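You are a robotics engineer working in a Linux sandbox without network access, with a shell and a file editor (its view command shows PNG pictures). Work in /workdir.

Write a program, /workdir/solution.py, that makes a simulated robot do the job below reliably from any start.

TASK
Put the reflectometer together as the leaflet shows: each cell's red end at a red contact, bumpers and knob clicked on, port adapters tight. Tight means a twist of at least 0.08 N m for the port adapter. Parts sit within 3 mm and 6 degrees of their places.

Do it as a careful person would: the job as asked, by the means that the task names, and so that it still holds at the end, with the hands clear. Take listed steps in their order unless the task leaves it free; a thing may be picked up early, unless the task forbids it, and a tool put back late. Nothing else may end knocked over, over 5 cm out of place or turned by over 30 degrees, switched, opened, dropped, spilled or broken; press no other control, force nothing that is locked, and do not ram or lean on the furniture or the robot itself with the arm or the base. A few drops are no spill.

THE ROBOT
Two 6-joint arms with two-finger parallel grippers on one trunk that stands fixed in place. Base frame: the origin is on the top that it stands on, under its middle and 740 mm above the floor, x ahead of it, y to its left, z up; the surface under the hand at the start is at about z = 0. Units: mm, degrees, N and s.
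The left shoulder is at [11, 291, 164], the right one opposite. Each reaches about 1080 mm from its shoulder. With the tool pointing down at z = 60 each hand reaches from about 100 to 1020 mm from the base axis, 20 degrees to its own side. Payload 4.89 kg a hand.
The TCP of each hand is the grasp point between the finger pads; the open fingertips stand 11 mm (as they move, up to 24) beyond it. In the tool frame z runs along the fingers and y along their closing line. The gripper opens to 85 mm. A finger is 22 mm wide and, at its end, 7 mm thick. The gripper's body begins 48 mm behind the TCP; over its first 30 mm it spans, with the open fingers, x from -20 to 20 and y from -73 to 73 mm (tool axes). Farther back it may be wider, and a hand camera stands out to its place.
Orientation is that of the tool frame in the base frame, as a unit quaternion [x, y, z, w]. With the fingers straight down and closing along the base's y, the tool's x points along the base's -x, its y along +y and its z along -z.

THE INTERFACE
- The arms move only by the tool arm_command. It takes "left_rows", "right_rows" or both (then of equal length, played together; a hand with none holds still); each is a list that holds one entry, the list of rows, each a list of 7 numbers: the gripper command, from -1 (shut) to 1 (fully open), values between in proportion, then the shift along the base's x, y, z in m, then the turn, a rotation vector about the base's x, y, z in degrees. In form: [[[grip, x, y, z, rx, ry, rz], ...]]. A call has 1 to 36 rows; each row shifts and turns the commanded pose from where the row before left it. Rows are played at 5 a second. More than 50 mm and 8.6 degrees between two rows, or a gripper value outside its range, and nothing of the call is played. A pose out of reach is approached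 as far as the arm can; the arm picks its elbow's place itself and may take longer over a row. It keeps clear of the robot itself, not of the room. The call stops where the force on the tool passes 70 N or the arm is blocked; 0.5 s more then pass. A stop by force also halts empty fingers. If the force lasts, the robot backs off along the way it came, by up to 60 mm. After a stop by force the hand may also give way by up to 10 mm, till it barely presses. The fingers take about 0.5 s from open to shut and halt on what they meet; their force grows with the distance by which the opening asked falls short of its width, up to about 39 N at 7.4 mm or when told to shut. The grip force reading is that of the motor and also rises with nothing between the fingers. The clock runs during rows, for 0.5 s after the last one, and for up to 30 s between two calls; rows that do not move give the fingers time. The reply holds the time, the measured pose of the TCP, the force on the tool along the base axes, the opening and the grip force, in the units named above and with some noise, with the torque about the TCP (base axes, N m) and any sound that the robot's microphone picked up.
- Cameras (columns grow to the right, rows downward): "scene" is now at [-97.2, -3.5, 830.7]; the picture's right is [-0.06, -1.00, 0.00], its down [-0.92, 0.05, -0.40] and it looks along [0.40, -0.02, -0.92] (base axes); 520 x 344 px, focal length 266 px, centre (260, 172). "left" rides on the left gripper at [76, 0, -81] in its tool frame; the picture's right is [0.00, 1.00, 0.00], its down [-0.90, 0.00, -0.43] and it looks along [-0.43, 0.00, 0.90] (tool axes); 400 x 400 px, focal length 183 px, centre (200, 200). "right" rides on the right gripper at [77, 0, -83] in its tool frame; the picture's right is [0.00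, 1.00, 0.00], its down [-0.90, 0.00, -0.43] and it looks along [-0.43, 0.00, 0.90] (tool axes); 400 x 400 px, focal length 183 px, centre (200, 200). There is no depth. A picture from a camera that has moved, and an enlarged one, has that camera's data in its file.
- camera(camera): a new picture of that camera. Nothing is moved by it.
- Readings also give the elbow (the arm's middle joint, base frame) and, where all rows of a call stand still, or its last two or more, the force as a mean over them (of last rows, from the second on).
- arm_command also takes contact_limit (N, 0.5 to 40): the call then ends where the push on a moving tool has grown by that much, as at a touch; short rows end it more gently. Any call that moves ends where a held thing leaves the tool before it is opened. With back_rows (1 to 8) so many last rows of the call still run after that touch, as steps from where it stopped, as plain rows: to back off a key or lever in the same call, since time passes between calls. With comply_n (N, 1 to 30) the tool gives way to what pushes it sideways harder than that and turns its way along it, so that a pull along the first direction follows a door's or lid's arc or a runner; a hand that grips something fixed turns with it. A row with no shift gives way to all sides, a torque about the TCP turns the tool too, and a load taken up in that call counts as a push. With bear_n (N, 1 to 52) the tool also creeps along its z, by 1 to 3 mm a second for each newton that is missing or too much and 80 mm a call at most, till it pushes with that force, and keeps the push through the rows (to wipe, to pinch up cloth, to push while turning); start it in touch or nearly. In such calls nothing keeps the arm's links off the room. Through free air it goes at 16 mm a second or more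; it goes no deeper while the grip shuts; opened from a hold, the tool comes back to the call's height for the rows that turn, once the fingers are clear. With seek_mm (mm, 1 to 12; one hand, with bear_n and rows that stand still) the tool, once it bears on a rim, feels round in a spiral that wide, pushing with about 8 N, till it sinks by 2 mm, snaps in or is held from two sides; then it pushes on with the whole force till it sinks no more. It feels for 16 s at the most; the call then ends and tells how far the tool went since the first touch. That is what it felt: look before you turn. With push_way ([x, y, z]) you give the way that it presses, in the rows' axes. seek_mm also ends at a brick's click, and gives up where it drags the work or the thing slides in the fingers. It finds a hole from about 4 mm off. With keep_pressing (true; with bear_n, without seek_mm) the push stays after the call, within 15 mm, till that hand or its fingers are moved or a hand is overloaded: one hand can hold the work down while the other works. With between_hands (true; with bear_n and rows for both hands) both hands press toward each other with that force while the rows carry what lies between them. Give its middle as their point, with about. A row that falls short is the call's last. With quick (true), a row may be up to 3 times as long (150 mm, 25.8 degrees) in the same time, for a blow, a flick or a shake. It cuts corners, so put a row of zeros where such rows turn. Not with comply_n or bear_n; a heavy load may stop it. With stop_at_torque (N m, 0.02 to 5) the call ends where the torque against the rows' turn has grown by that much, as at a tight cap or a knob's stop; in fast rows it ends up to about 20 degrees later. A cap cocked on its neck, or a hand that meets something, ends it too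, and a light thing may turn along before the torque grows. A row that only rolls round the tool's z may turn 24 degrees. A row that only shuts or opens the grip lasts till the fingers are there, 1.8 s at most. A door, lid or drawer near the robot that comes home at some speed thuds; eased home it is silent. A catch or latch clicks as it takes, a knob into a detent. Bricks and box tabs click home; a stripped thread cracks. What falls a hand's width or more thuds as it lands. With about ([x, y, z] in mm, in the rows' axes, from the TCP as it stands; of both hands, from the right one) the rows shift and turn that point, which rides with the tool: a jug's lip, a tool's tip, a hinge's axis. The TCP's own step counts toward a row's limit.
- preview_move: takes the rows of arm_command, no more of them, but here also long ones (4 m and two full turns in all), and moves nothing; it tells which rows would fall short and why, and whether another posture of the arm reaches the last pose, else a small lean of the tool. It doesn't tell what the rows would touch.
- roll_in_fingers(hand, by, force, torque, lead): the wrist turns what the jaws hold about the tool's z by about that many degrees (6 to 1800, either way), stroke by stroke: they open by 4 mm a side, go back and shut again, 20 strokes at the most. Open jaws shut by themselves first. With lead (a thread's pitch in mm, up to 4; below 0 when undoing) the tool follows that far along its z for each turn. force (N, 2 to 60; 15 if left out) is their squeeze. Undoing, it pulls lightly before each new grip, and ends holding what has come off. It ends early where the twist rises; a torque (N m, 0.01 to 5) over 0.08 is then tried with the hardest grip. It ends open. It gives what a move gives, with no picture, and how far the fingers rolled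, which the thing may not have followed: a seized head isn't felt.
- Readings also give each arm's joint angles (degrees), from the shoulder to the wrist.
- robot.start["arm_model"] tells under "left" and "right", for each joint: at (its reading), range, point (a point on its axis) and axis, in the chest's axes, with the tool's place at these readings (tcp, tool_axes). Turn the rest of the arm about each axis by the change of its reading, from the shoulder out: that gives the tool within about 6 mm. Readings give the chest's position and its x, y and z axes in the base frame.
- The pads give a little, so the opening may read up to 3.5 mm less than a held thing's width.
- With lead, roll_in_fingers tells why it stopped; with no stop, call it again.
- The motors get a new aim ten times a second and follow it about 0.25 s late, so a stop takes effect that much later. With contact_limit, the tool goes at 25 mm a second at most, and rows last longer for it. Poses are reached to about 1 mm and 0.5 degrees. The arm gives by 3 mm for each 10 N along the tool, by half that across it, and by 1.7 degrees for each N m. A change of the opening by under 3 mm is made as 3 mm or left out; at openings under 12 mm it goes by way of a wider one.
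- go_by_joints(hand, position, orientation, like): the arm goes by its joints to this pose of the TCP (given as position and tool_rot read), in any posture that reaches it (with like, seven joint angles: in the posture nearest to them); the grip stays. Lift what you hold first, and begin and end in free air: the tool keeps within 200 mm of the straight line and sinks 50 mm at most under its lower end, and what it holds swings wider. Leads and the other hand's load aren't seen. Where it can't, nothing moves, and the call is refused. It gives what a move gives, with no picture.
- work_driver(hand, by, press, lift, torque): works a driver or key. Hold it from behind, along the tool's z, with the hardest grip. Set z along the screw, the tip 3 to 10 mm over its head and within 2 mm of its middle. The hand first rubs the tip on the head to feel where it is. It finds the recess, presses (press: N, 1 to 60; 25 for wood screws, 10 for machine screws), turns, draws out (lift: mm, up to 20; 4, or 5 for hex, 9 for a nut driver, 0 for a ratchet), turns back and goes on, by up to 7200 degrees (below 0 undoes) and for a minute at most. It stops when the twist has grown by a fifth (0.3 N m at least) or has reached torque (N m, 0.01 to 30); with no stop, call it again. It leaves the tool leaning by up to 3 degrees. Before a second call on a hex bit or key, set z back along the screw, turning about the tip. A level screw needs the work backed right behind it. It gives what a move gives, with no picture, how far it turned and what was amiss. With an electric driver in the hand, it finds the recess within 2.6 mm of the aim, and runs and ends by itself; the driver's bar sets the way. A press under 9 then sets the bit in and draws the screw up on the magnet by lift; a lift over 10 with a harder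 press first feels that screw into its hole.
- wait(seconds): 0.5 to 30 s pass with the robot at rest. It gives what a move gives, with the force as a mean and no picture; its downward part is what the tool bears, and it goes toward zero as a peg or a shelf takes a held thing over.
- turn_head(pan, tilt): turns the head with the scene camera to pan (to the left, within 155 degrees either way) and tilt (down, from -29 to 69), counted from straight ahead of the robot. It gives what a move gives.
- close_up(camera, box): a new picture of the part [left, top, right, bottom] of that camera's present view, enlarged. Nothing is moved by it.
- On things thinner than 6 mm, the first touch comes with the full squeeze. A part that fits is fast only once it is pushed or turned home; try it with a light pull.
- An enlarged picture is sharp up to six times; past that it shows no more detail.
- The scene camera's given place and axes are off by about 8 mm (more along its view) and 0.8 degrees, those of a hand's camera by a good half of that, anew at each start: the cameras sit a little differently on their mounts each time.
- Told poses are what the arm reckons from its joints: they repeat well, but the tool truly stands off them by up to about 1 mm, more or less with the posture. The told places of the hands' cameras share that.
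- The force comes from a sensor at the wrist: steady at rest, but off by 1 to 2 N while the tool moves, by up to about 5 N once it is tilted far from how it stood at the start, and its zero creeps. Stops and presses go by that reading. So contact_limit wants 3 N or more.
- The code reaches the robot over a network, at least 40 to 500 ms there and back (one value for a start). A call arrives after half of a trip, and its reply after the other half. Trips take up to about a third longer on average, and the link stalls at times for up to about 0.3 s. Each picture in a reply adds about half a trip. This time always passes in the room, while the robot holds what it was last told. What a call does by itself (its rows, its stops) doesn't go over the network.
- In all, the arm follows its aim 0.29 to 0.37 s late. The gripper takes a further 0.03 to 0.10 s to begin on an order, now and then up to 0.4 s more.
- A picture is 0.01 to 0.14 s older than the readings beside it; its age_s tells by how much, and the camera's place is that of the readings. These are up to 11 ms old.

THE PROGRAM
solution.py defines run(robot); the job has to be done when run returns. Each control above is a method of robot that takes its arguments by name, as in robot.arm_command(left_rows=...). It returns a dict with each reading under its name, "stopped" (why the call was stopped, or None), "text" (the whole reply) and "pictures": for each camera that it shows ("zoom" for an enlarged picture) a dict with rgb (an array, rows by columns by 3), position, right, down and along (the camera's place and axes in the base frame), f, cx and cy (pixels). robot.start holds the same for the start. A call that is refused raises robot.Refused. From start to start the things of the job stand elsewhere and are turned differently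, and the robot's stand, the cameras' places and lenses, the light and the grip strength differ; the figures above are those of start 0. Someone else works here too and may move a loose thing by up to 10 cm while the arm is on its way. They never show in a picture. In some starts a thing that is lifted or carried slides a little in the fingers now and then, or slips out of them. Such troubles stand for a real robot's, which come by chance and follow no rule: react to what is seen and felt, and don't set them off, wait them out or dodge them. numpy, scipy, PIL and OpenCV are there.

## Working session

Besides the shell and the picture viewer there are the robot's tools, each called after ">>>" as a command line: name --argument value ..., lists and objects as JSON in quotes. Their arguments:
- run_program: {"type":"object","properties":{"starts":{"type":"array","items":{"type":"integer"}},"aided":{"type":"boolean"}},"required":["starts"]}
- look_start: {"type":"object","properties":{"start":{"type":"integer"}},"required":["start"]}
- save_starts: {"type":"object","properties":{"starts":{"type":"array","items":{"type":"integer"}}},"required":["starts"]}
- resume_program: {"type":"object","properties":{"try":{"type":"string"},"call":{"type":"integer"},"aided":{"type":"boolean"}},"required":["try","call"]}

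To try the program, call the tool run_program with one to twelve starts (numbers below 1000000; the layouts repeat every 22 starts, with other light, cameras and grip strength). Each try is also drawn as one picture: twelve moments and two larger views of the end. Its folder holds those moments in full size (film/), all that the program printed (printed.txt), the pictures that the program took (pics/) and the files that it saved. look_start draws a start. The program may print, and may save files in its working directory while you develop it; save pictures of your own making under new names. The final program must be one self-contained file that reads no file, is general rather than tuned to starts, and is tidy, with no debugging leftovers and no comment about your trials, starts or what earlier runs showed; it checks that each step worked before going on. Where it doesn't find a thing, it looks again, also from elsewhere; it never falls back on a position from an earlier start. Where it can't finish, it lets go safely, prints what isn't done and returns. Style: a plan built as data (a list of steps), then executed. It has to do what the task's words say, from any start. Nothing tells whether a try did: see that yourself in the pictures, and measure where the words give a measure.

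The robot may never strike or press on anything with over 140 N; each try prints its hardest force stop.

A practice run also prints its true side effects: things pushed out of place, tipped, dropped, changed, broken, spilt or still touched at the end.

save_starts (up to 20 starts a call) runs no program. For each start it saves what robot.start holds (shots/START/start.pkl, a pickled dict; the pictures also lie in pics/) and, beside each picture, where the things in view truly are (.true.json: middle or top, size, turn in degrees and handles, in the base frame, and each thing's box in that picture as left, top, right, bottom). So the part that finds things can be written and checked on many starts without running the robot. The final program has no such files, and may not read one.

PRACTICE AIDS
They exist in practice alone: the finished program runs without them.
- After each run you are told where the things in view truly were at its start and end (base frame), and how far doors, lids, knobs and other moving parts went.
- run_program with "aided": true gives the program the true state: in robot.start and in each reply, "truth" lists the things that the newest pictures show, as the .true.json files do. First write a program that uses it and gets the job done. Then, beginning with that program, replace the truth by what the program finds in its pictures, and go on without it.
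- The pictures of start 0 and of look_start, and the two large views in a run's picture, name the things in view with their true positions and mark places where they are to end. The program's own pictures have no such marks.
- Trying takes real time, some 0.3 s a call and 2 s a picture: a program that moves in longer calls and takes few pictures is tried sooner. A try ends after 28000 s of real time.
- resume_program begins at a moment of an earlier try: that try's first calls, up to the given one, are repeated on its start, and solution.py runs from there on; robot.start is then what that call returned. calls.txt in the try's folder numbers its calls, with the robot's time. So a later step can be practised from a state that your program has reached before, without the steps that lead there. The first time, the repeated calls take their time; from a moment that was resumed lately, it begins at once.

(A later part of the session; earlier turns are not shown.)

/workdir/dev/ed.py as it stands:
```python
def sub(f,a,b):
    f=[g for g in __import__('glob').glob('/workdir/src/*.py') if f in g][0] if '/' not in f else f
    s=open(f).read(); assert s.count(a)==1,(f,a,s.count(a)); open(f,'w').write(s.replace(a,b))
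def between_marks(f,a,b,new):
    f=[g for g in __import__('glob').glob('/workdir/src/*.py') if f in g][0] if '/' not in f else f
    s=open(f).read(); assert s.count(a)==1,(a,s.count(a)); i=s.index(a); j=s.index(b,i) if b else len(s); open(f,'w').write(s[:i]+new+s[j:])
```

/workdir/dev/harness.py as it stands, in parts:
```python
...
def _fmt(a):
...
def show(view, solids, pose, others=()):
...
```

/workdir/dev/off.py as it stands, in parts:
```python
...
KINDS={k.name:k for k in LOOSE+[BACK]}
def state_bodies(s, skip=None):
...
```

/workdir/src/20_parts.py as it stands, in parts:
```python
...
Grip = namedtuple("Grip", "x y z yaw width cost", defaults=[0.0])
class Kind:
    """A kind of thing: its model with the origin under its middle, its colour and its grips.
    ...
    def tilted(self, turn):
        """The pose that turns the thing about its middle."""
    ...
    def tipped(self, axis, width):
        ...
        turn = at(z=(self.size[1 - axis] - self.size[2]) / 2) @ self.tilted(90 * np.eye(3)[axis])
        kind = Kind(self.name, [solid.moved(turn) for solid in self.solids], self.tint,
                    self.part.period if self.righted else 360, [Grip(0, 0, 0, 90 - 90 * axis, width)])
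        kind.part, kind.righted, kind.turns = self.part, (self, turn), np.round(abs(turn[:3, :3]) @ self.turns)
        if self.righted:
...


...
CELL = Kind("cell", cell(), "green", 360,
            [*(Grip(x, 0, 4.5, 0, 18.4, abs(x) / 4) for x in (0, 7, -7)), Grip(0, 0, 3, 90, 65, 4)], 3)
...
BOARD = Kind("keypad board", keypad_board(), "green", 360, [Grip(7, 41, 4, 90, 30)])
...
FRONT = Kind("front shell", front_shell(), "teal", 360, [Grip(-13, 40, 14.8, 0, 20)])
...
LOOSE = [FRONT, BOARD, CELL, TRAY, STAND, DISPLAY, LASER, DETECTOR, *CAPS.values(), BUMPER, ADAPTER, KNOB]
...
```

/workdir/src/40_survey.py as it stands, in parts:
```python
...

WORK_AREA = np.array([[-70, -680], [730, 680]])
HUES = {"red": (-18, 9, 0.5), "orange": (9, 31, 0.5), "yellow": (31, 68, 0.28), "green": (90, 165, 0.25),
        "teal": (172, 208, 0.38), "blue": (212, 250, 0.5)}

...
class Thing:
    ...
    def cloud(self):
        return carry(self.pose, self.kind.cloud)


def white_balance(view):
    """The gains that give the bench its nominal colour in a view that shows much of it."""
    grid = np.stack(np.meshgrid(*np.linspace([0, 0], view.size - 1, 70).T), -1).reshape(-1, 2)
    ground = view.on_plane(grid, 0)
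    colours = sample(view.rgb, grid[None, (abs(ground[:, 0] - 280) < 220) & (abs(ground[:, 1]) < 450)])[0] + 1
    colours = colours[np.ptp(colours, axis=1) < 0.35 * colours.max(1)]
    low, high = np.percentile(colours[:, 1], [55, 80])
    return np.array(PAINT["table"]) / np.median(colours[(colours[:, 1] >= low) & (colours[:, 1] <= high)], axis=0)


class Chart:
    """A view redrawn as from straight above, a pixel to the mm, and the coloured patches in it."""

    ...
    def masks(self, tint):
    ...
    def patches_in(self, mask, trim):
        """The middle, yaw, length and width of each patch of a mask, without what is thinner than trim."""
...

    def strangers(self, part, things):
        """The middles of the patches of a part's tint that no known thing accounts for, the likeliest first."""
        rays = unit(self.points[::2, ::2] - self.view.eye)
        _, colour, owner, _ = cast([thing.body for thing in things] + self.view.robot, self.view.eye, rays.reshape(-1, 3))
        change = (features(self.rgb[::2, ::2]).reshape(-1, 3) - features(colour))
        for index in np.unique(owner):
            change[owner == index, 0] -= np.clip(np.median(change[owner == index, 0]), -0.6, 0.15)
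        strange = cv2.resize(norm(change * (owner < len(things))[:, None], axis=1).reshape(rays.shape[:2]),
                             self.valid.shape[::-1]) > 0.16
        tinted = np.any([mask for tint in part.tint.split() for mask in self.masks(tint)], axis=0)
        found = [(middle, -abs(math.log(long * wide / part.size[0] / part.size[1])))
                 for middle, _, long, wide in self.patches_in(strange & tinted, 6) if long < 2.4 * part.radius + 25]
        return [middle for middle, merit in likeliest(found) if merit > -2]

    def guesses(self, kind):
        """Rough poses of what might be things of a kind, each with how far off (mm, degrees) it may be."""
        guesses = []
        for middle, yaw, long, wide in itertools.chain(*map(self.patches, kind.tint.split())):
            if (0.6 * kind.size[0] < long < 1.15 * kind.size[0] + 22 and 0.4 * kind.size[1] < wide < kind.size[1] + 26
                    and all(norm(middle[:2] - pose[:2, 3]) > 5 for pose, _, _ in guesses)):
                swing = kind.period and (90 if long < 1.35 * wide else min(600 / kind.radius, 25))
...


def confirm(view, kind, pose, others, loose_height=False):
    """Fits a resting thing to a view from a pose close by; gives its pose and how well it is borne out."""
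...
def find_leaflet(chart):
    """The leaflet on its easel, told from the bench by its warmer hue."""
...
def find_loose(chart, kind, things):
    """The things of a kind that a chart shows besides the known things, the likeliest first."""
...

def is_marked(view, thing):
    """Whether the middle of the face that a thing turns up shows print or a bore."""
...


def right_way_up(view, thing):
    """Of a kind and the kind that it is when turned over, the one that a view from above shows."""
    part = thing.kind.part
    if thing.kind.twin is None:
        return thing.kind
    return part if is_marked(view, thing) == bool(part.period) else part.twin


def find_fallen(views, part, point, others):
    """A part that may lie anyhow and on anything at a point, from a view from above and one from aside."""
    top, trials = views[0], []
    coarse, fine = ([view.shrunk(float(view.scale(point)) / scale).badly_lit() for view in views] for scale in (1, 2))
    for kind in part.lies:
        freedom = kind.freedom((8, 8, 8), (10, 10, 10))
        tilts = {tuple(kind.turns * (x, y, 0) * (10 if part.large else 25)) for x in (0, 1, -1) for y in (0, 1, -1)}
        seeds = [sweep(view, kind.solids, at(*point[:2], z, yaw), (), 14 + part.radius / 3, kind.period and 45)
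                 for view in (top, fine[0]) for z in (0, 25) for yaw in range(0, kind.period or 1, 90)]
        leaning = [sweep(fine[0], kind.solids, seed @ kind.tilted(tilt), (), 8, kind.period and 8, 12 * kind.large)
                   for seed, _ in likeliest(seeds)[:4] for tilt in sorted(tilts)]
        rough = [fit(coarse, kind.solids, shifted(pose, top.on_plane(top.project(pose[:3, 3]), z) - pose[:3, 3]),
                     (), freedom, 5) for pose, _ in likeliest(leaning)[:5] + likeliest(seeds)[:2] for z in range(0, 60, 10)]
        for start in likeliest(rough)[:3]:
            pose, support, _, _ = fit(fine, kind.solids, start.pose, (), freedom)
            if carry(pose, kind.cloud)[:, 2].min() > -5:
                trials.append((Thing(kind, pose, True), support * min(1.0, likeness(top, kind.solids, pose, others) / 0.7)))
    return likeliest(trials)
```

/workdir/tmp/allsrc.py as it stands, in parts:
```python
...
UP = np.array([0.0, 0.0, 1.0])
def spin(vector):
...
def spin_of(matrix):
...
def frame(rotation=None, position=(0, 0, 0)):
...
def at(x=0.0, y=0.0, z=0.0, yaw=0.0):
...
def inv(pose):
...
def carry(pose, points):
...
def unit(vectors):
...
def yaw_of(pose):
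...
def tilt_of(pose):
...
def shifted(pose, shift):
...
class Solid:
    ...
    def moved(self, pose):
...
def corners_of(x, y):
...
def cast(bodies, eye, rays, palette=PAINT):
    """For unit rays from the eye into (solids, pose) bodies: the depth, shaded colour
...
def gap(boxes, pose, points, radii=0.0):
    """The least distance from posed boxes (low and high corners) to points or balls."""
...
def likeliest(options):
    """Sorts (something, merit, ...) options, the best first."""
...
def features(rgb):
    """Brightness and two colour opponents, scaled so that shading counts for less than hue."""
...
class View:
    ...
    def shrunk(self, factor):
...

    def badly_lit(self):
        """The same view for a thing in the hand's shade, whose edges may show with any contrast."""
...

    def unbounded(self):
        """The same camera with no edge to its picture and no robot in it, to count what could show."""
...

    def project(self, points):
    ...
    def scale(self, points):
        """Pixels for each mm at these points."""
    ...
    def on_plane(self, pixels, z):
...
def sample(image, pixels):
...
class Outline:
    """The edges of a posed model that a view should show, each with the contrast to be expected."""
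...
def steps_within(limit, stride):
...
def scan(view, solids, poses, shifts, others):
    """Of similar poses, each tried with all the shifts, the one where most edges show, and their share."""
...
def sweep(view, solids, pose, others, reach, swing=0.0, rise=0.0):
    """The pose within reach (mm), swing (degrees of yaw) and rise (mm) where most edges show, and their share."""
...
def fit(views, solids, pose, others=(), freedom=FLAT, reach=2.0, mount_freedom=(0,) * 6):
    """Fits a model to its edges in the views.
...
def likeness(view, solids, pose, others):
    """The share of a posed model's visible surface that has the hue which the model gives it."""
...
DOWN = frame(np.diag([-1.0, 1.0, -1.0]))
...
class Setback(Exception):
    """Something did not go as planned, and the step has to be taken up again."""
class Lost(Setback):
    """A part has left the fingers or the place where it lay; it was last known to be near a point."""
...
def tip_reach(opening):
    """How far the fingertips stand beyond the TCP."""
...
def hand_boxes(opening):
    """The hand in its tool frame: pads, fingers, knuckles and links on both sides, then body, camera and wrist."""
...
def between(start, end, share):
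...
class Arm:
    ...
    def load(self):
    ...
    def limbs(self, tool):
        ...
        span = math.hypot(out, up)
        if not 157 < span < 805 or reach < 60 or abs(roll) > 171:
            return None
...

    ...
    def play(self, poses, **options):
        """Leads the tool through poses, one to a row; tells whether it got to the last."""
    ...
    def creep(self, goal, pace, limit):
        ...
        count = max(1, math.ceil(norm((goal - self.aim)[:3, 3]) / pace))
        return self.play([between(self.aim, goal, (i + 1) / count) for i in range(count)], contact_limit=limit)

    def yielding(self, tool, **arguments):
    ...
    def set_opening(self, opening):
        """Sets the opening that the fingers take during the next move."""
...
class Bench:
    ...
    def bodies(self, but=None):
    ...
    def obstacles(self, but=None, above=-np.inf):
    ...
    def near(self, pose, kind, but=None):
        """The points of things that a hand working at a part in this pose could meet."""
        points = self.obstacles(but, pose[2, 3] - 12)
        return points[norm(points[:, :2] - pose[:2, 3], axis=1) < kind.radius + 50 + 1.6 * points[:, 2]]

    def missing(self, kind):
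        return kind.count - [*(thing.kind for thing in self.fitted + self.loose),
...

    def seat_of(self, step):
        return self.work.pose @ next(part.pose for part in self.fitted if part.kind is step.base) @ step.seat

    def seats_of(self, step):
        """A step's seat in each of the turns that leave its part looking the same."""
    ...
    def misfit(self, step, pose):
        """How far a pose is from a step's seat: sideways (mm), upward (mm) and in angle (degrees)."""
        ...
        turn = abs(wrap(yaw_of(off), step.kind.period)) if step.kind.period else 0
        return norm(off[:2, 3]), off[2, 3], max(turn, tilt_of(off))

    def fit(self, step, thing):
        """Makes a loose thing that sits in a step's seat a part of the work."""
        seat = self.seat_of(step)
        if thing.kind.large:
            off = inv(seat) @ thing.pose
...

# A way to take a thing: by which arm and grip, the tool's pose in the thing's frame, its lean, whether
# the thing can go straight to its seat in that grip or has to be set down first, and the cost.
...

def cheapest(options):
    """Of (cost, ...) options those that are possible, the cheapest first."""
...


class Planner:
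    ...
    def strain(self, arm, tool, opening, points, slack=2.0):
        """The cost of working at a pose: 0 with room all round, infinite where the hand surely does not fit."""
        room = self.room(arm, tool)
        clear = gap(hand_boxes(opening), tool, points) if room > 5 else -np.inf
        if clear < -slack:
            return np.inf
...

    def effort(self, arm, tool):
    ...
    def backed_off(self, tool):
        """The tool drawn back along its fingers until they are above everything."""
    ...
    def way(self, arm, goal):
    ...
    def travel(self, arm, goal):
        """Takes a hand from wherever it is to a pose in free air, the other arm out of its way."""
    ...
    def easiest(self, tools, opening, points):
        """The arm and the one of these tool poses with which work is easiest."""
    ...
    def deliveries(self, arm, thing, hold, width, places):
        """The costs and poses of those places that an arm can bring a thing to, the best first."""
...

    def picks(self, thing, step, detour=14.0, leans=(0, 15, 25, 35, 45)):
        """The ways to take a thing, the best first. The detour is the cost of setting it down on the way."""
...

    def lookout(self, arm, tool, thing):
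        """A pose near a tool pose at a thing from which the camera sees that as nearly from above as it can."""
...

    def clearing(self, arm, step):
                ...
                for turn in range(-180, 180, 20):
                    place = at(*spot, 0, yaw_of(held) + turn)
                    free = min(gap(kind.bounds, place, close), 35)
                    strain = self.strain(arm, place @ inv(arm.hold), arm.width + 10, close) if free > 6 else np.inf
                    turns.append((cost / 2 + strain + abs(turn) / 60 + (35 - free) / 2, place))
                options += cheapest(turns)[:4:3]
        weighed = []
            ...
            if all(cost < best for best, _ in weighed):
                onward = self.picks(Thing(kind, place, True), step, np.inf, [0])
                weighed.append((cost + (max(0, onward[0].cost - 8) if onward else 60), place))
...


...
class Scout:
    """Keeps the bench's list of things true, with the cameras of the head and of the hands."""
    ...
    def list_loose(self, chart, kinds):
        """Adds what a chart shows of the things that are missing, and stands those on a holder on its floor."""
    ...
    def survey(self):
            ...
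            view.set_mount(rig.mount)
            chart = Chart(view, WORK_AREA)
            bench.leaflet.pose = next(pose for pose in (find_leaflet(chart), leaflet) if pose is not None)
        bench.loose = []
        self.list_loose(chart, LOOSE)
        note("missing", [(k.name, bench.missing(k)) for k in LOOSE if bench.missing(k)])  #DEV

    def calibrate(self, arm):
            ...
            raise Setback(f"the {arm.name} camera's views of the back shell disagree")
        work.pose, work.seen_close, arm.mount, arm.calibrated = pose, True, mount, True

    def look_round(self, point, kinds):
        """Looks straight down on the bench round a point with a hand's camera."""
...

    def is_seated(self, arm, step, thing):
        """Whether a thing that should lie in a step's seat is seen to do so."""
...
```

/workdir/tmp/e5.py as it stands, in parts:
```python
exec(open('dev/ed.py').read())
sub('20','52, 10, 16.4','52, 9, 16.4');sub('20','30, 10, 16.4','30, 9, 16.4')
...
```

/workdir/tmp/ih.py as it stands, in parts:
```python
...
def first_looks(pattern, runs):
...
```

```bash
cd /workdir && python3 - <<'E'
exec(open('dev/ed.py').read())
# ---- parts
sub('20','''        kind = Kind(self.name, [solid.moved(turn) for solid in self.solids], self.tint,
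                    self.part.period if self.righted else 360, [Grip(0, 0, 0, 90 - 90 * axis, width)])
''','''        grips = [Grip(0, 0, 6, 90 * axis - 90, width), Grip(0, 0, 6, 90 * axis, self.size[2])]
        kind = Kind(self.name, [solid.moved(turn) for solid in self.solids], self.tint,
                    self.part.period if self.righted else 360, grips if self.part.period else grips[:1])
''')
# ---- vision
between_marks('30','    def badly_lit(self):','    def unbounded(','''    def badly_lit(self, point, scale=3.5):
        """The view, at most so many pixels to the mm, for a thing whose edges may show with any contrast."""
        dim = copy.copy(self.shrunk(float(self.scale(point)) / scale))
        dim.well_lit = False
        return dim

''')
# ---- survey
sub('40','''WORK_AREA = np.array([[-70, -680], [730, 680]])
''','''WORK_AREA = np.array([[-70, -680], [730, 680]])
BEFORE_LEAFLET = np.array([[-560, -545], [150, 545]])
''')
sub('40','''        return carry(self.pose, self.kind.cloud)
''','''        return carry(self.pose, self.kind.cloud)

    @property
    def askew(self):
        return self.kind.righted or tilt_of(self.pose) > 4

    def level(self, eye):
        """Takes a thing that was seen to lie nearly level, or nearly on the bench, to do just that."""
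        middle = UP * self.kind.size[2] / 2
        if tilt_of(self.pose) < (1.5 if self.kind.large else 4):
            self.pose = at(*carry(self.pose, middle) - middle, yaw_of(self.pose))
            if self.pose[2, 3] < 2.5:
                sight = eye - self.pose[:3, 3]
                self.pose = shifted(self.pose, -sight * self.pose[2, 3] / sight[2])
''')
between_marks('40','    def strangers(','    def guesses(','''    def strangers(self, part, things):
        """The middles of the patches of a part's tint that no known thing accounts for, the likeliest first."""
        view, points = self.view, self.points[::2, ::2]
        rays = unit(points - view.eye).reshape(-1, 3)
        _, colour, owner, _ = cast([thing.body for thing in things] + view.robot, view.eye, rays)
        change = features(self.rgb[::2, ::2]).reshape(-1, 3) - features(colour)
        for index in np.unique(owner):
            change[owner == index, 0] -= np.clip(np.median(change[owner == index, 0]), -0.6, 0.15)
        change[change[:, 0] < 0, 0] *= 0.4
        change[owner >= len(things)] = 0
        strange = cv2.resize(norm(change, axis=1).reshape(points.shape[:2]), self.valid.shape[::-1])
        tinted = np.any([mask for tint in part.tint.split() for mask in self.masks(tint)], axis=0)
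        found, strength = [], np.minimum(cv2.blur(strange, (9, 9)), 0.4)
        for middle, _, long, wide in self.patches_in(tinted & (strange > 0.13), 6):
            mismatch = abs(math.log(long * wide / part.size[0] / part.size[1]))
            if mismatch < 2 and long < 2.4 * part.radius + 25:
                found.append((middle, sample(strength, [[middle[:2] - self.corner]])[0, 0] - mismatch / 8))
        return [middle for middle, _ in likeliest(found)]

''')
between_marks('40','def is_marked(',None,'''def right_way_up(view, thing):
    """A thing's kind, or the kind that it is when turned over, by the print on a box's top or the bore in a foot."""
    part, (long, _, high) = thing.kind.part, thing.kind.size
    if thing.kind.twin is None:
        return thing.kind
    grid = np.stack(np.meshgrid(steps_within(0.27 * long, 0.4), steps_within(5.6, 0.4), high), -1)[:, :, 0]
    level = sample(view.traits, view.project(carry(thing.pose, grid)))[..., 0]
    darkness = np.percentile(cv2.morphologyEx(level, cv2.MORPH_BLACKHAT, np.ones((25, 25))), 93)
    note("mark", thing.kind.name, darkness)  #DEV
    return part if (darkness > 0.08) == bool(part.period) else part.twin


def find_fallen(views, part, point, others):
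    """A part that may lie anyhow and on anything at a point, from a view from above and one from aside."""
    top, trials = views[0], [(None, 0.5)]
    coarse, fine = ([view.badly_lit(point, scale) for view in views] for scale in (1, 2))
    for kind in part.lies:
        freedom = kind.freedom((8, 8, 8), (10, 10, 10))
        tilts = {tuple(kind.turns * (x, y, 0) * (10 if part.large else 25)) for x in (0, 1, -1) for y in (0, 1, -1)}
        seeds = likeliest(sweep(view, kind.solids, at(*point[:2], z, yaw), (), 18 + part.radius / 3, kind.period and 45)
                          for view in (top, fine[0]) for z in (0, 25) for yaw in range(0, kind.period or 1, 90))
        leaning = likeliest(sweep(fine[0], kind.solids, seed @ kind.tilted(tilt), (), 8, kind.period and 8)
                            for seed, _ in seeds[:4] for tilt in sorted(tilts))
        starts = [frame(pose, top.on_plane(top.project(pose[:3, 3]), z))
                  for pose, _ in leaning[:4] + seeds[:2] for z in range(0, 60, 10)]
        for rough in likeliest(fit(coarse, kind.solids, start, (), freedom, 5) for start in starts)[:3]:
            pose, support, _, _ = fit(fine, kind.solids, rough.pose, (), freedom)
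            if carry(pose, kind.cloud)[:, 2].min() > -5:
                clear = len(Outline(fine[0], kind.solids, shifted(pose, UP * 2), others).points)
                clear /= max(len(Outline(fine[0].unbounded(), kind.solids, pose, ()).points), 1)
                merit = support * min(1.0, likeness(top, kind.solids, pose, others) / 0.7) * min(1.0, clear / 0.6)
                note("  fallen?", part.lies.index(kind), pose, support, clear, merit)  #DEV
                trials.append((Thing(kind, pose, True), merit))
    return likeliest(trials)[0][0]
''')
# ---- arm
sub('50','''        return self.play([between(self.aim, goal, (i + 1) / count) for i in range(count)], contact_limit=limit)
''','''        poses = [between(self.aim, goal, (i + 1) / count) for i in range(count)]
        if self.play(poses, contact_limit=limit) and norm((goal - self.pose)[:3, 3]) < 4:
            return True
        self.aim = self.pose
        return False
''')
# ---- planner
sub('55','''        return points[norm(points[:, :2] - pose[:2, 3], axis=1) < kind.radius + 50 + 1.6 * points[:, 2]]''',
'''        return points[norm(points[:, :2] - pose[:2, 3], axis=1) < kind.radius + 50 + 2 * points[:, 2]]''')
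sub('55','''        points = self.obstacles(but, pose[2, 3] - 12)''','''        points = self.obstacles(but, pose[2, 3] - 25)''')
between_marks('55','    def missing(self, kind):','    def seat_of(','''    def missing(self, part):
        kinds = [thing.kind for thing in self.fitted + self.loose] + [arm.held for arm in self.arms if arm.held]
        return part.count - sum(kind.part is part for kind in kinds)

''')
sub('55','''        return norm(off[:2, 3]), off[2, 3], max(turn, tilt_of(off))
''','''        return norm(off[:2, 3]), off[2, 3], max(turn, tilt_of(off))

    def is_at_seat(self, step, thing):
        aside, up, angle = self.misfit(step, thing.pose)
        return thing.kind is step.kind and aside < 5 and up < step.rest + 2.5 and angle < 4
''')
between_marks('55','# A way to take a thing','def cheapest(','''# A way to take a thing: by which arm and grip, the tool's pose in the thing's frame, the kind that is then
# carried and its pose in the tool, whether it can go straight to its seat, and the cost.
Pick = namedtuple("Pick", "arm grip grasp kind hold direct cost")
FOOT_ROOM = 112


def grasp_pose(kind, grip, turn, lean=0, low=False):
    """The tool's pose in a part's frame. A leaning tool leans away from its camera, the pads upright."""
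    sine = math.sin(math.radians(lean))
    offset, floor = min(6.0, 15 * sine), max(1.8, grip.z / 2) if low and not kind.large else grip.z
    tips = at(grip.x, grip.y, floor + (11 - offset) * sine, grip.yaw + turn)
    return tips @ frame(spin([0, lean, 0])) @ DOWN @ at(offset, 0, -tip_reach(grip.width))


def grasps(thing, grip, lean, direct):
    """The tool's poses in a thing's frame, each with the kind that is then carried and its pose in the tool.

    The direct way with a tipped part is a leaning grasp that can be swung over to right it.
    """
    kind = thing.kind
    if kind.righted and direct:
        (righted, tipping), sine, cosine = kind.righted, math.sin(math.radians(lean)), math.cos(math.radians(lean))
        tips = at(yaw=grip.yaw) @ at(1 + 11 * cosine - righted.size[2] / 2, 0, 1.8 + 11 * sine)
        pose = tips @ frame(spin([0, lean, 0])) @ DOWN @ at(z=-tip_reach(grip.width), yaw=180 * (lean < 45))
        turns = range(0, 360, kind.period or 15) if lean > 30 and grip is kind.grips[0] else ()
        return [(at(yaw=turn) @ pose, righted, inv(pose) @ tipping) for turn in turns]
    if direct and lean > 35 * bool(kind.period):
        return []
    poses = [grasp_pose(kind, grip, turn, lean, not direct and tilt_of(thing.pose) < 4)
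             for turn in range(0, 360, 180 if kind.period else 15)]
    return [(pose, kind, inv(pose)) for pose in poses]


''')
sub('55','''        room = self.room(arm, tool)
        clear = gap(hand_boxes(opening), tool, points) if room > 5 else -np.inf
''','''        boxes = hand_boxes(opening)
        room = self.room(arm, tool) if (boxes * tool[2, :3]).min(1).sum(1).min() + tool[2, 3] > 0 else 0
        clear = gap(boxes, tool, points) if room > 5 else -np.inf
''')
between_marks('55','    def picks(','    def lookout(','''    def picks(self, thing, step, detour, leans=(0, 15, 25, 35, 45, 55)):
        """The ways to take a thing, the best first. The detour is the cost of setting it down on the way."""
        kind, points, picks = thing.kind, self.bench.near(thing.pose, thing.kind, thing), []
        seats, slack = self.bench.seats_of(step), 2 if thing.seen_close else 8
        for lean, direct in itertools.product(leans, (True, False)):
            toll = 0 if direct and kind.righted else lean / 3 + 10 * bool(lean) + (0 if direct else detour)
            if min([999, *(pick.cost for pick in picks)]) < toll:
                continue
            for arm, grip in itertools.product(self.rig.arms, kind.grips):
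                onward, to_seat = None, direct and not kind.righted
                for grasp, carried, hold in grasps(thing, grip, lean, direct):
                    tool = thing.pose @ grasp
                    cost = self.strain(arm, tool, grip.width + 8, points, slack)
                    if cost == np.inf:
                        continue
                    if onward is None or kind.period:
                        onward = self.deliveries(arm, thing, hold, grip.width, seats) if to_seat else [(0,)]
                    cost += self.strain(arm, self.backed_off(tool), grip.width + 8, points[points[:, 2] > 40], slack)
                    if onward and cost < np.inf:
                        cost += max(0, onward[0][0] - 12) + onward[0][0] / 4 + toll + grip.cost + self.effort(arm, tool)
                        picks.append(Pick(arm, grip, grasp, carried, hold, to_seat, cost))
        return sorted(picks, key=lambda pick: pick.cost)

''')
sub('55','''step, np.inf, [0])''','''step, np.inf, (35, 55) if kind.righted else (0,))''')
sub('55','''                    place = at(*spot, 0, yaw_of(held) + turn)''','''                    place = at(*spot, 0, turn)''')
sub('55','''turns.append((cost / 2 + strain + abs(turn) / 60 + (35 - free) / 2, place))''','''turns.append((cost / 2 + strain + norm(spin_of(place @ inv(held))) / 60 + (35 - free) / 2, place))''')
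sub('55','''options += cheapest(turns)[:4:3]''','''options += cheapest(turns)[:13 if kind.righted else 4:3]''')
sub('50','''        if not 157 < span < 805 or reach < 60 or abs(roll) > 171:''','''        if not 157 < span < 805 or reach < 60 or abs(roll) > 171 or tool[2, 2] > -0.45:''')
# ---- scout
sub('58','''            chart = Chart(view, WORK_AREA)
            bench.leaflet.pose = next(pose for pose in (find_leaflet(chart), leaflet) if pose is not None)
        bench.loose = []
        self.list_loose(chart, LOOSE)''','''            leaflet = find_leaflet(Chart(view, WORK_AREA))
            if leaflet is not None:
                bench.leaflet.pose = leaflet
        bench.loose = []
        self.list_loose(Chart(view, bench.leaflet.pose[:2, 3] + BEFORE_LEAFLET), LOOSE)''')
between_marks('58','    def look_round(','    def is_seated(','''    def look_round(self, point, part):
        """Looks down on the bench round a point with a hand's camera, and closely at what might be the part."""
        tools = [at(point[0] + back, point[1], 210, yaw) @ at(x=30) @ DOWN for yaw in range(0, 360, 30)
                 for back in ([-60] if point[0] > 400 else [0, 90] if point[0] < 250 else [0])]
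        arm, tool = self.planner.easiest(tools, 85, self.bench.obstacles(above=100))
        arm.set_opening(85)
        self.planner.travel(arm, tool)
        view = arm.look([(point[0] + x, point[1] + y, 0) for x, y in corners_of(130, 130)])
        chart, things = Chart(view, np.add(point[:2], [[-200], [200]])), self.bench.things
        spots = [thing.pose[:3, 3] for thing in find_loose(chart, part, things)] + chart.strangers(part, things)
        note("spots", *spots)  #DEV
        for index, spot in enumerate(spots[:4]):
            if self.bench.missing(part) and all(norm((spot - other)[:2]) > 12 for other in spots[:index]):
                with contextlib.suppress(Setback):
                    self.examine(spot, part)

    def examine(self, point, part):
        """Looks at a point from two sides for a part that may lie there anyhow, and lists it."""
        bench, planner, views = self.bench, self.planner, []
        tools = [at(*point[:2], 10, yaw) @ frame(spin([0, lean, 0])) @ at(z=bench.ceiling + 20 + part.radius) @ DOWN
                 for yaw in range(0, 360, 20) for lean in (0, 30)]
        arm, tool = planner.easiest(tools, 85, bench.obstacles(above=60))
        arm.set_opening(85)
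        for pose in (planner.lookout(arm, tool, Thing(part, at(*point))), tool):
            planner.travel(arm, pose)
            views.append(arm.look([point], part.radius + 28))
        thing = find_fallen(views, part, point, bench.bodies())
        if thing and gap(thing.kind.bounds * [0.6, 0.6, 1], thing.pose, bench.obstacles()) > -4 - 20 * part.large:
            thing.kind = right_way_up(views[0], thing)
            note("examined", part.name, part.lies.index(thing.kind), thing.pose); [show(v.badly_lit(point), thing.kind.solids, thing.pose) for v in views]  #DEV
            thing.level(views[0].eye)
            bench.loose.append(thing)

    def search(self, part, point=None):
        """Looks for one more of a kind of part: round a point, with the head, then all over with the hands."""
        middle, missing = self.bench.leaflet.pose[1, 3], self.bench.missing(part)
        spots = [self.bench.work.pose[:3, 3]] + [(x, middle + y * way) for x, way in ((150, 1), (410, -1))
                                                 for y in range(-390, 391, 260)]
        looks = [functools.partial(self.look_round, point, part)] * (point is not None) + [self.survey]
        for look in looks + [functools.partial(self.look_round, spot, part) for spot in spots]:
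            with contextlib.suppress(Setback):
                look()
            if self.bench.missing(part) < missing:
                return
        self.phantoms = []
        raise Setback(f"no {part.name} was found")

    def sight(self, arm, thing):
        """Measures a loose thing with a hand's camera, and gives the view."""
        kind, others = thing.kind, self.bench.bodies(thing)
        view = arm.look(thing.cloud, 16)
        view = view.badly_lit(thing.pose[:3, 3]) if thing.askew else view
        pose, _ = sweep(view, kind.solids, thing.pose, others, 14, kind.period and 5, 12 * kind.large)
        pose, merit = confirm(view, kind, pose, others, kind.large or kind is CELL)
        note("sighted", kind.name, pose, merit, "off", (pose - thing.pose)[:3, 3]); show(view, kind.solids, pose, others)  #DEV
        if merit < 0.4 or right_way_up(view, Thing(kind, pose)) is not kind:
            self.bench.loose.remove(thing)
            self.phantoms.append(thing)
            raise Lost(f"the {kind.name} does not lie as it seemed to", thing.pose[:3, 3])
        thing.pose, thing.seen_close = pose, True
        return view

    def sight_again(self, arm, thing, first):
        """Checks from a second side that a thing still lies where a first view showed it, and finds its height."""
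        kind, others = thing.kind, self.bench.bodies(thing)
        view = arm.look(thing.cloud, 8)
        view = view if first.well_lit else view.badly_lit(thing.pose[:3, 3])
        tilt = 4 if kind in (CELL, BOARD, FRONT) or thing.askew else 0
        pose = fit([first, view], kind.solids, thing.pose, others, kind.freedom((3, 3, 4), (tilt, tilt, 3)), 4).pose
        support = fit([view], kind.solids, pose, others, kind.freedom((0.3, 0.3, 0), (0, 0, 0.3)), 1.5).support
        note("again", kind.name, pose, support, "off", (pose - thing.pose)[:3, 3]); show(view, kind.solids, pose, others)  #DEV
        if support < 0.3:
            raise Setback(f"the {kind.name} has moved")
        thing.pose = pose
        thing.level(first.eye)

    def find_work(self, arm):
        """Measures where the work stands; if it has been moved, finds it again."""
        work = self.bench.work
        view, others = arm.look(work.cloud, 5), self.bench.bodies(work) + ([arm.load.body] if arm.held else [])
        starts = [sweep(view, work.kind.solids, work.pose, others, *limits)[0] for limits in ((6, 2), (24, 5))]
        result = likeliest(fit([view], work.kind.solids, at(*pose[:2, 3], 0, yaw_of(pose)), others,
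                               (5, 5, 0.3, 0.1, 0.1, 3)) for pose in starts)[0]
        note("work", result.pose, result.support, result.edges); show(view, work.kind.solids, result.pose, others)  #DEV
        if result.support < 0.32:
            self.planner.failures.append((arm, arm.aim))
            self.survey()
            raise Setback("the work was not where it had been")
        work.pose = at(*result.pose[:3, 3], yaw_of(result.pose))

    def find_hold(self, arm):
        """Measures how the part sits in the fingers."""
        pads = at(z=tip_reach(arm.width) - 6)
        solids, others = [solid.moved(inv(pads) @ arm.hold) for solid in arm.held.solids], self.bench.bodies()
        pose, twist = arm.pose @ pads, float(arm.held.period > 0)
        view = arm.look(arm.load.cloud, 10).badly_lit(pose[:3, 3])
        best = fit([view], solids, pose, others, (0.8, 1, 0.4, 0.5 * twist, 2 * twist, twist))
        note("in hand", arm.held.name, best.support, best.edges, (inv(pose) @ best.pose)[:3, 3], spin_of(inv(pose) @ best.pose)); show(view, solids, best.pose, others)  #DEV
        if best.support < 0.7:
            slides = np.array(list(itertools.product(steps_within(8, 0.6), [0], steps_within(8, 0.6)))) @ pose[:3, :3].T
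            coarse, freedom = view.shrunk(2), (2, 1, 2, 0.5, 3, twist)
            starts = likeliest(scan(coarse, solids, [pose @ frame(spin([0, pitch, 0]))], slides, others)
                               for pitch in steps_within(20, 2))
            slid = likeliest(fit([view], solids, start, others, freedom) for start, _ in starts[:3])[0]
            note("slid?", slid.support, slid.edges, (inv(pose) @ slid.pose)[:3, 3], spin_of(inv(pose) @ slid.pose)); show(view, solids, slid.pose, others)  #DEV
            best = slid if slid.support > max(best.support + 0.2, 0.5) else best
        if best.support > 0.35:
            arm.hold = inv(arm.pose) @ best.pose @ inv(pads) @ arm.hold

''')
sub('58','work.pose, work.seen_close, arm.mount, arm.calibrated = pose, True, mount, True','work.pose, arm.mount, arm.calibrated = pose, mount, True')
between_marks('58','    def is_seated(',None,'''    def check_seat(self, arm, step, thing):
        """Makes sure that a thing which should lie in a step's seat is seen to do so."""
        self.find_work(arm)
        kind, others = thing.kind, self.bench.bodies(thing)
        seat = min(self.bench.seats_of(step), key=lambda each: norm(spin_of(each @ inv(thing.pose)))) @ at(z=step.rest)
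        view, freedom = arm.look(thing.cloud, 8), kind.freedom((2, 2, 0.2), (0.6, 0.6, 3))
        pose, support, _, _ = likeliest(fit([each], kind.solids, seat, others, freedom, 2.5)
                                        for each in (view, view.badly_lit(seat[:3, 3])))[0]
        aside, _, angle = self.bench.misfit(step, pose)
        note("inspect", kind.name, inv(seat) @ pose, support, "likeness", likeness(view, kind.solids, pose, others)); show(view, kind.solids, pose, others)  #DEV
        if support < 0.45 or likeness(view, kind.solids, pose, others) < 0.5 or aside > 2.6 or angle > 3:
            self.bench.loose.remove(thing)
            raise Lost(f"the {kind.name} does not seem to lie in its seat", seat[:3, 3])
        thing.pose = pose
''')
E
cat > tmp/t7.py <<'E'
exec(open('/workdir/tmp/ih.py').read())
class A: pass
notes=[]
def note(*a): notes.append(a)
import collections; S=collections.defaultdict(list)
for tag,v,d,l in first_looks(sys.argv[1],['018']):
    arm=A(); arm.held=KINDS[d['held']]; arm.width=min((g.width for g in arm.held.grips),key=lambda w:abs(w-d['opening']))
    arm.hold=d['hold']; arm.pose=d['tool']; arm.load=Thing(arm.held,arm.pose@arm.hold); arm.look=lambda *a:v
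    sc=A(); sc.bench=A(); sc.bench.bodies=lambda:state_bodies(d['state']); notes.clear()
    Scout.find_hold(sc,arm)
    S[arm.held.name].append(round(notes[0][2],2))
    ch=inv(d['hold'])@arm.hold
    if norm(ch[:3,3])>1.6 or norm(spin_of(ch))>2 or notes[0][2]<.5: print(tag,l[8:],'\n      ',*[_fmt(x) for x in notes[-1]],'=>',_fmt(ch))
for k,v in S.items(): print(k,sorted(v))
E
python3 tmp/t7.py .
```

```text
018s0:0213 red key cap 0.21 79 [-0.37 0.09 -0.63] [0.00 0.00 0.00] 
       slid? 0.54 90 [5.22 0.40 -8.88] [0.05 -12.58 0.01] => <2.61 1.05 9.23 y0.59 t12.59>
018s0:0536 corner bumper 0.15 86 [0.01 -0.73 0.05] [0.00 0.00 0.00] 
       slid? 0.86 93 [-0.85 0.98 -4.45] [0.02 -1.71 -0.00] => <-1.32 -0.66 4.46 y-0.01 t1.71>
018s26:0166 keypad board 0.71 295 [0.70 -0.87 1.08] [-0.15 2.03 0.34] 
       slid? 0.76 322 [0.73 -0.84 1.06] [-0.13 2.06 0.34] => <-1.16 1.12 -0.20 y-0.42 t0.40>
018s26:0391 corner bumper 0.70 86 [-0.79 0.04 -1.25] [0.00 0.00 0.00] 
       in hand corner bumper 0.92 88 [-1.55 0.47 -0.26] [0.00 0.00 0.00] => <1.11 1.18 0.26 y-0.00 t0.00>
018s6:0655 jog knob 0.08 88 [0.00 -0.53 0.02] [0.00 0.00 0.00] 
       slid? 0.94 83 [-0.95 0.00 -4.56] [-0.01 -0.97 -0.00] => <-1.07 -0.29 4.55 y0.00 t0.97>
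018s8:0473 corner bumper 0.47 88 [-0.35 -0.58 -0.81] [0.00 0.00 0.00] 
       in hand corner bumper 0.84 96 [-1.43 -0.73 -0.15] [0.00 0.00 0.00] => <1.57 -0.33 0.15 y0.00 t0.00>
cell [0.78, 0.81, 0.81, 0.82, 0.83, 0.83, 0.84, 0.84, 0.84, 0.84, 0.84, 0.85, 0.86, 0.86, 0.86, 0.86, 0.87, 0.87, 0.87, 0.89, 0.9, 0.9, 0.91, 0.92, 0.98]
laser module [0.83, 0.85, 0.88, 0.89, 0.9, 0.91, 0.93, 1.0]
detector module [0.87, 0.88, 0.89, 0.89, 0.89, 0.91, 0.95, 0.97]
keypad board [0.63, 0.71, 0.75, 0.79, 0.83, 0.85, 0.85]
red key cap [0.27, 0.54, 0.58, 0.61, 0.62, 0.62, 0.63, 0.64]
blue key cap [0.59, 0.59, 0.61, 0.61, 0.63, 0.64, 0.65, 0.66, 0.71, 0.75, 1.0]
yellow key cap [0.51, 0.53, 0.58, 0.6, 0.62, 0.64, 0.66, 0.75]
green key cap [0.5, 0.57, 0.58, 0.63, 0.64, 0.65, 0.65, 0.66, 0.69]
display module [0.95, 0.96, 0.96, 0.97, 1.0, 1.0, 1.0]
front shell [0.68, 0.73, 0.75, 0.77, 0.78, 0.79, 0.79]
corner bumper [0.28, 0.73, 0.74, 0.75, 0.77, 0.77, 0.79, 0.81, 0.81, 0.81, 0.82, 0.82, 0.84, 0.84, 0.84, 0.85, 0.86, 0.86, 0.87, 0.88, 0.88, 0.89, 0.89, 0.9, 0.9, 0.91, 0.91, 0.91, 0.92, 0.94, 0.96]
port adapter [0.72, 0.81, 0.82, 0.83, 0.85, 0.86, 0.86, 0.86, 0.86, 0.88, 0.89, 0.9, 0.91, 0.91, 0.91]
jog knob [0.18, 0.64, 0.79, 0.87, 0.89, 0.9, 0.92, 0.92]
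```

```bash
cd /workdir && ls && wc -l src/* && cat build.py && cat dev/ed.py
```

```text
build.py
dev
fx
lg
mont.py
pics
pix
runs
sh.py
shots
solution.py
src
st
start0
summ.py
tmp
    15 src/00_head.py
   216 src/10_geometry.py
   152 src/20_parts.py
   255 src/30_vision.py
   211 src/40_survey.py
   259 src/50_arm.py
   304 src/55_planner.py
   201 src/58_scout.py
   269 src/60_job.py
  1882 total
"""build.py final | dev [resume_state.pkl] [stop] [patchfile]"""
import sys,glob,re
mode=sys.argv[1]
parts=[open(f).read().rstrip('\n')+'\n' for f in sorted(glob.glob('src/*.py'))]
s=parts[0]+'\n'+'\n\n'.join(parts[1:])
if mode=='final':
    s=''.join(l for l in s.splitlines(True) if '#DEV' not in l)
else:
    a=dict(x.split('=') for x in sys.argv[2:])
    s+='\nRESUME=%r\nSTOP=%r\n'%(a.get('resume') and '/workdir/'+a['resume'],int(a.get('stop',0)))+open('dev/harness.py').read()
    if 'patch' in a: s+=open(a['patch']).read()
open('solution.py','w').write(s)
compile(s,'solution.py','exec')
def sub(f,a,b):
    f=[g for g in __import__('glob').glob('/workdir/src/*.py') if f in g][0] if '/' not in f else f
    s=open(f).read(); assert s.count(a)==1,(f,a,s.count(a)); open(f,'w').write(s.replace(a,b))
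def between_marks(f,a,b,new):
    f=[g for g in __import__('glob').glob('/workdir/src/*.py') if f in g][0] if '/' not in f else f
    s=open(f).read(); assert s.count(a)==1,(a,s.count(a)); i=s.index(a); j=s.index(b,i) if b else len(s); open(f,'w').write(s[:i]+new+s[j:])
```

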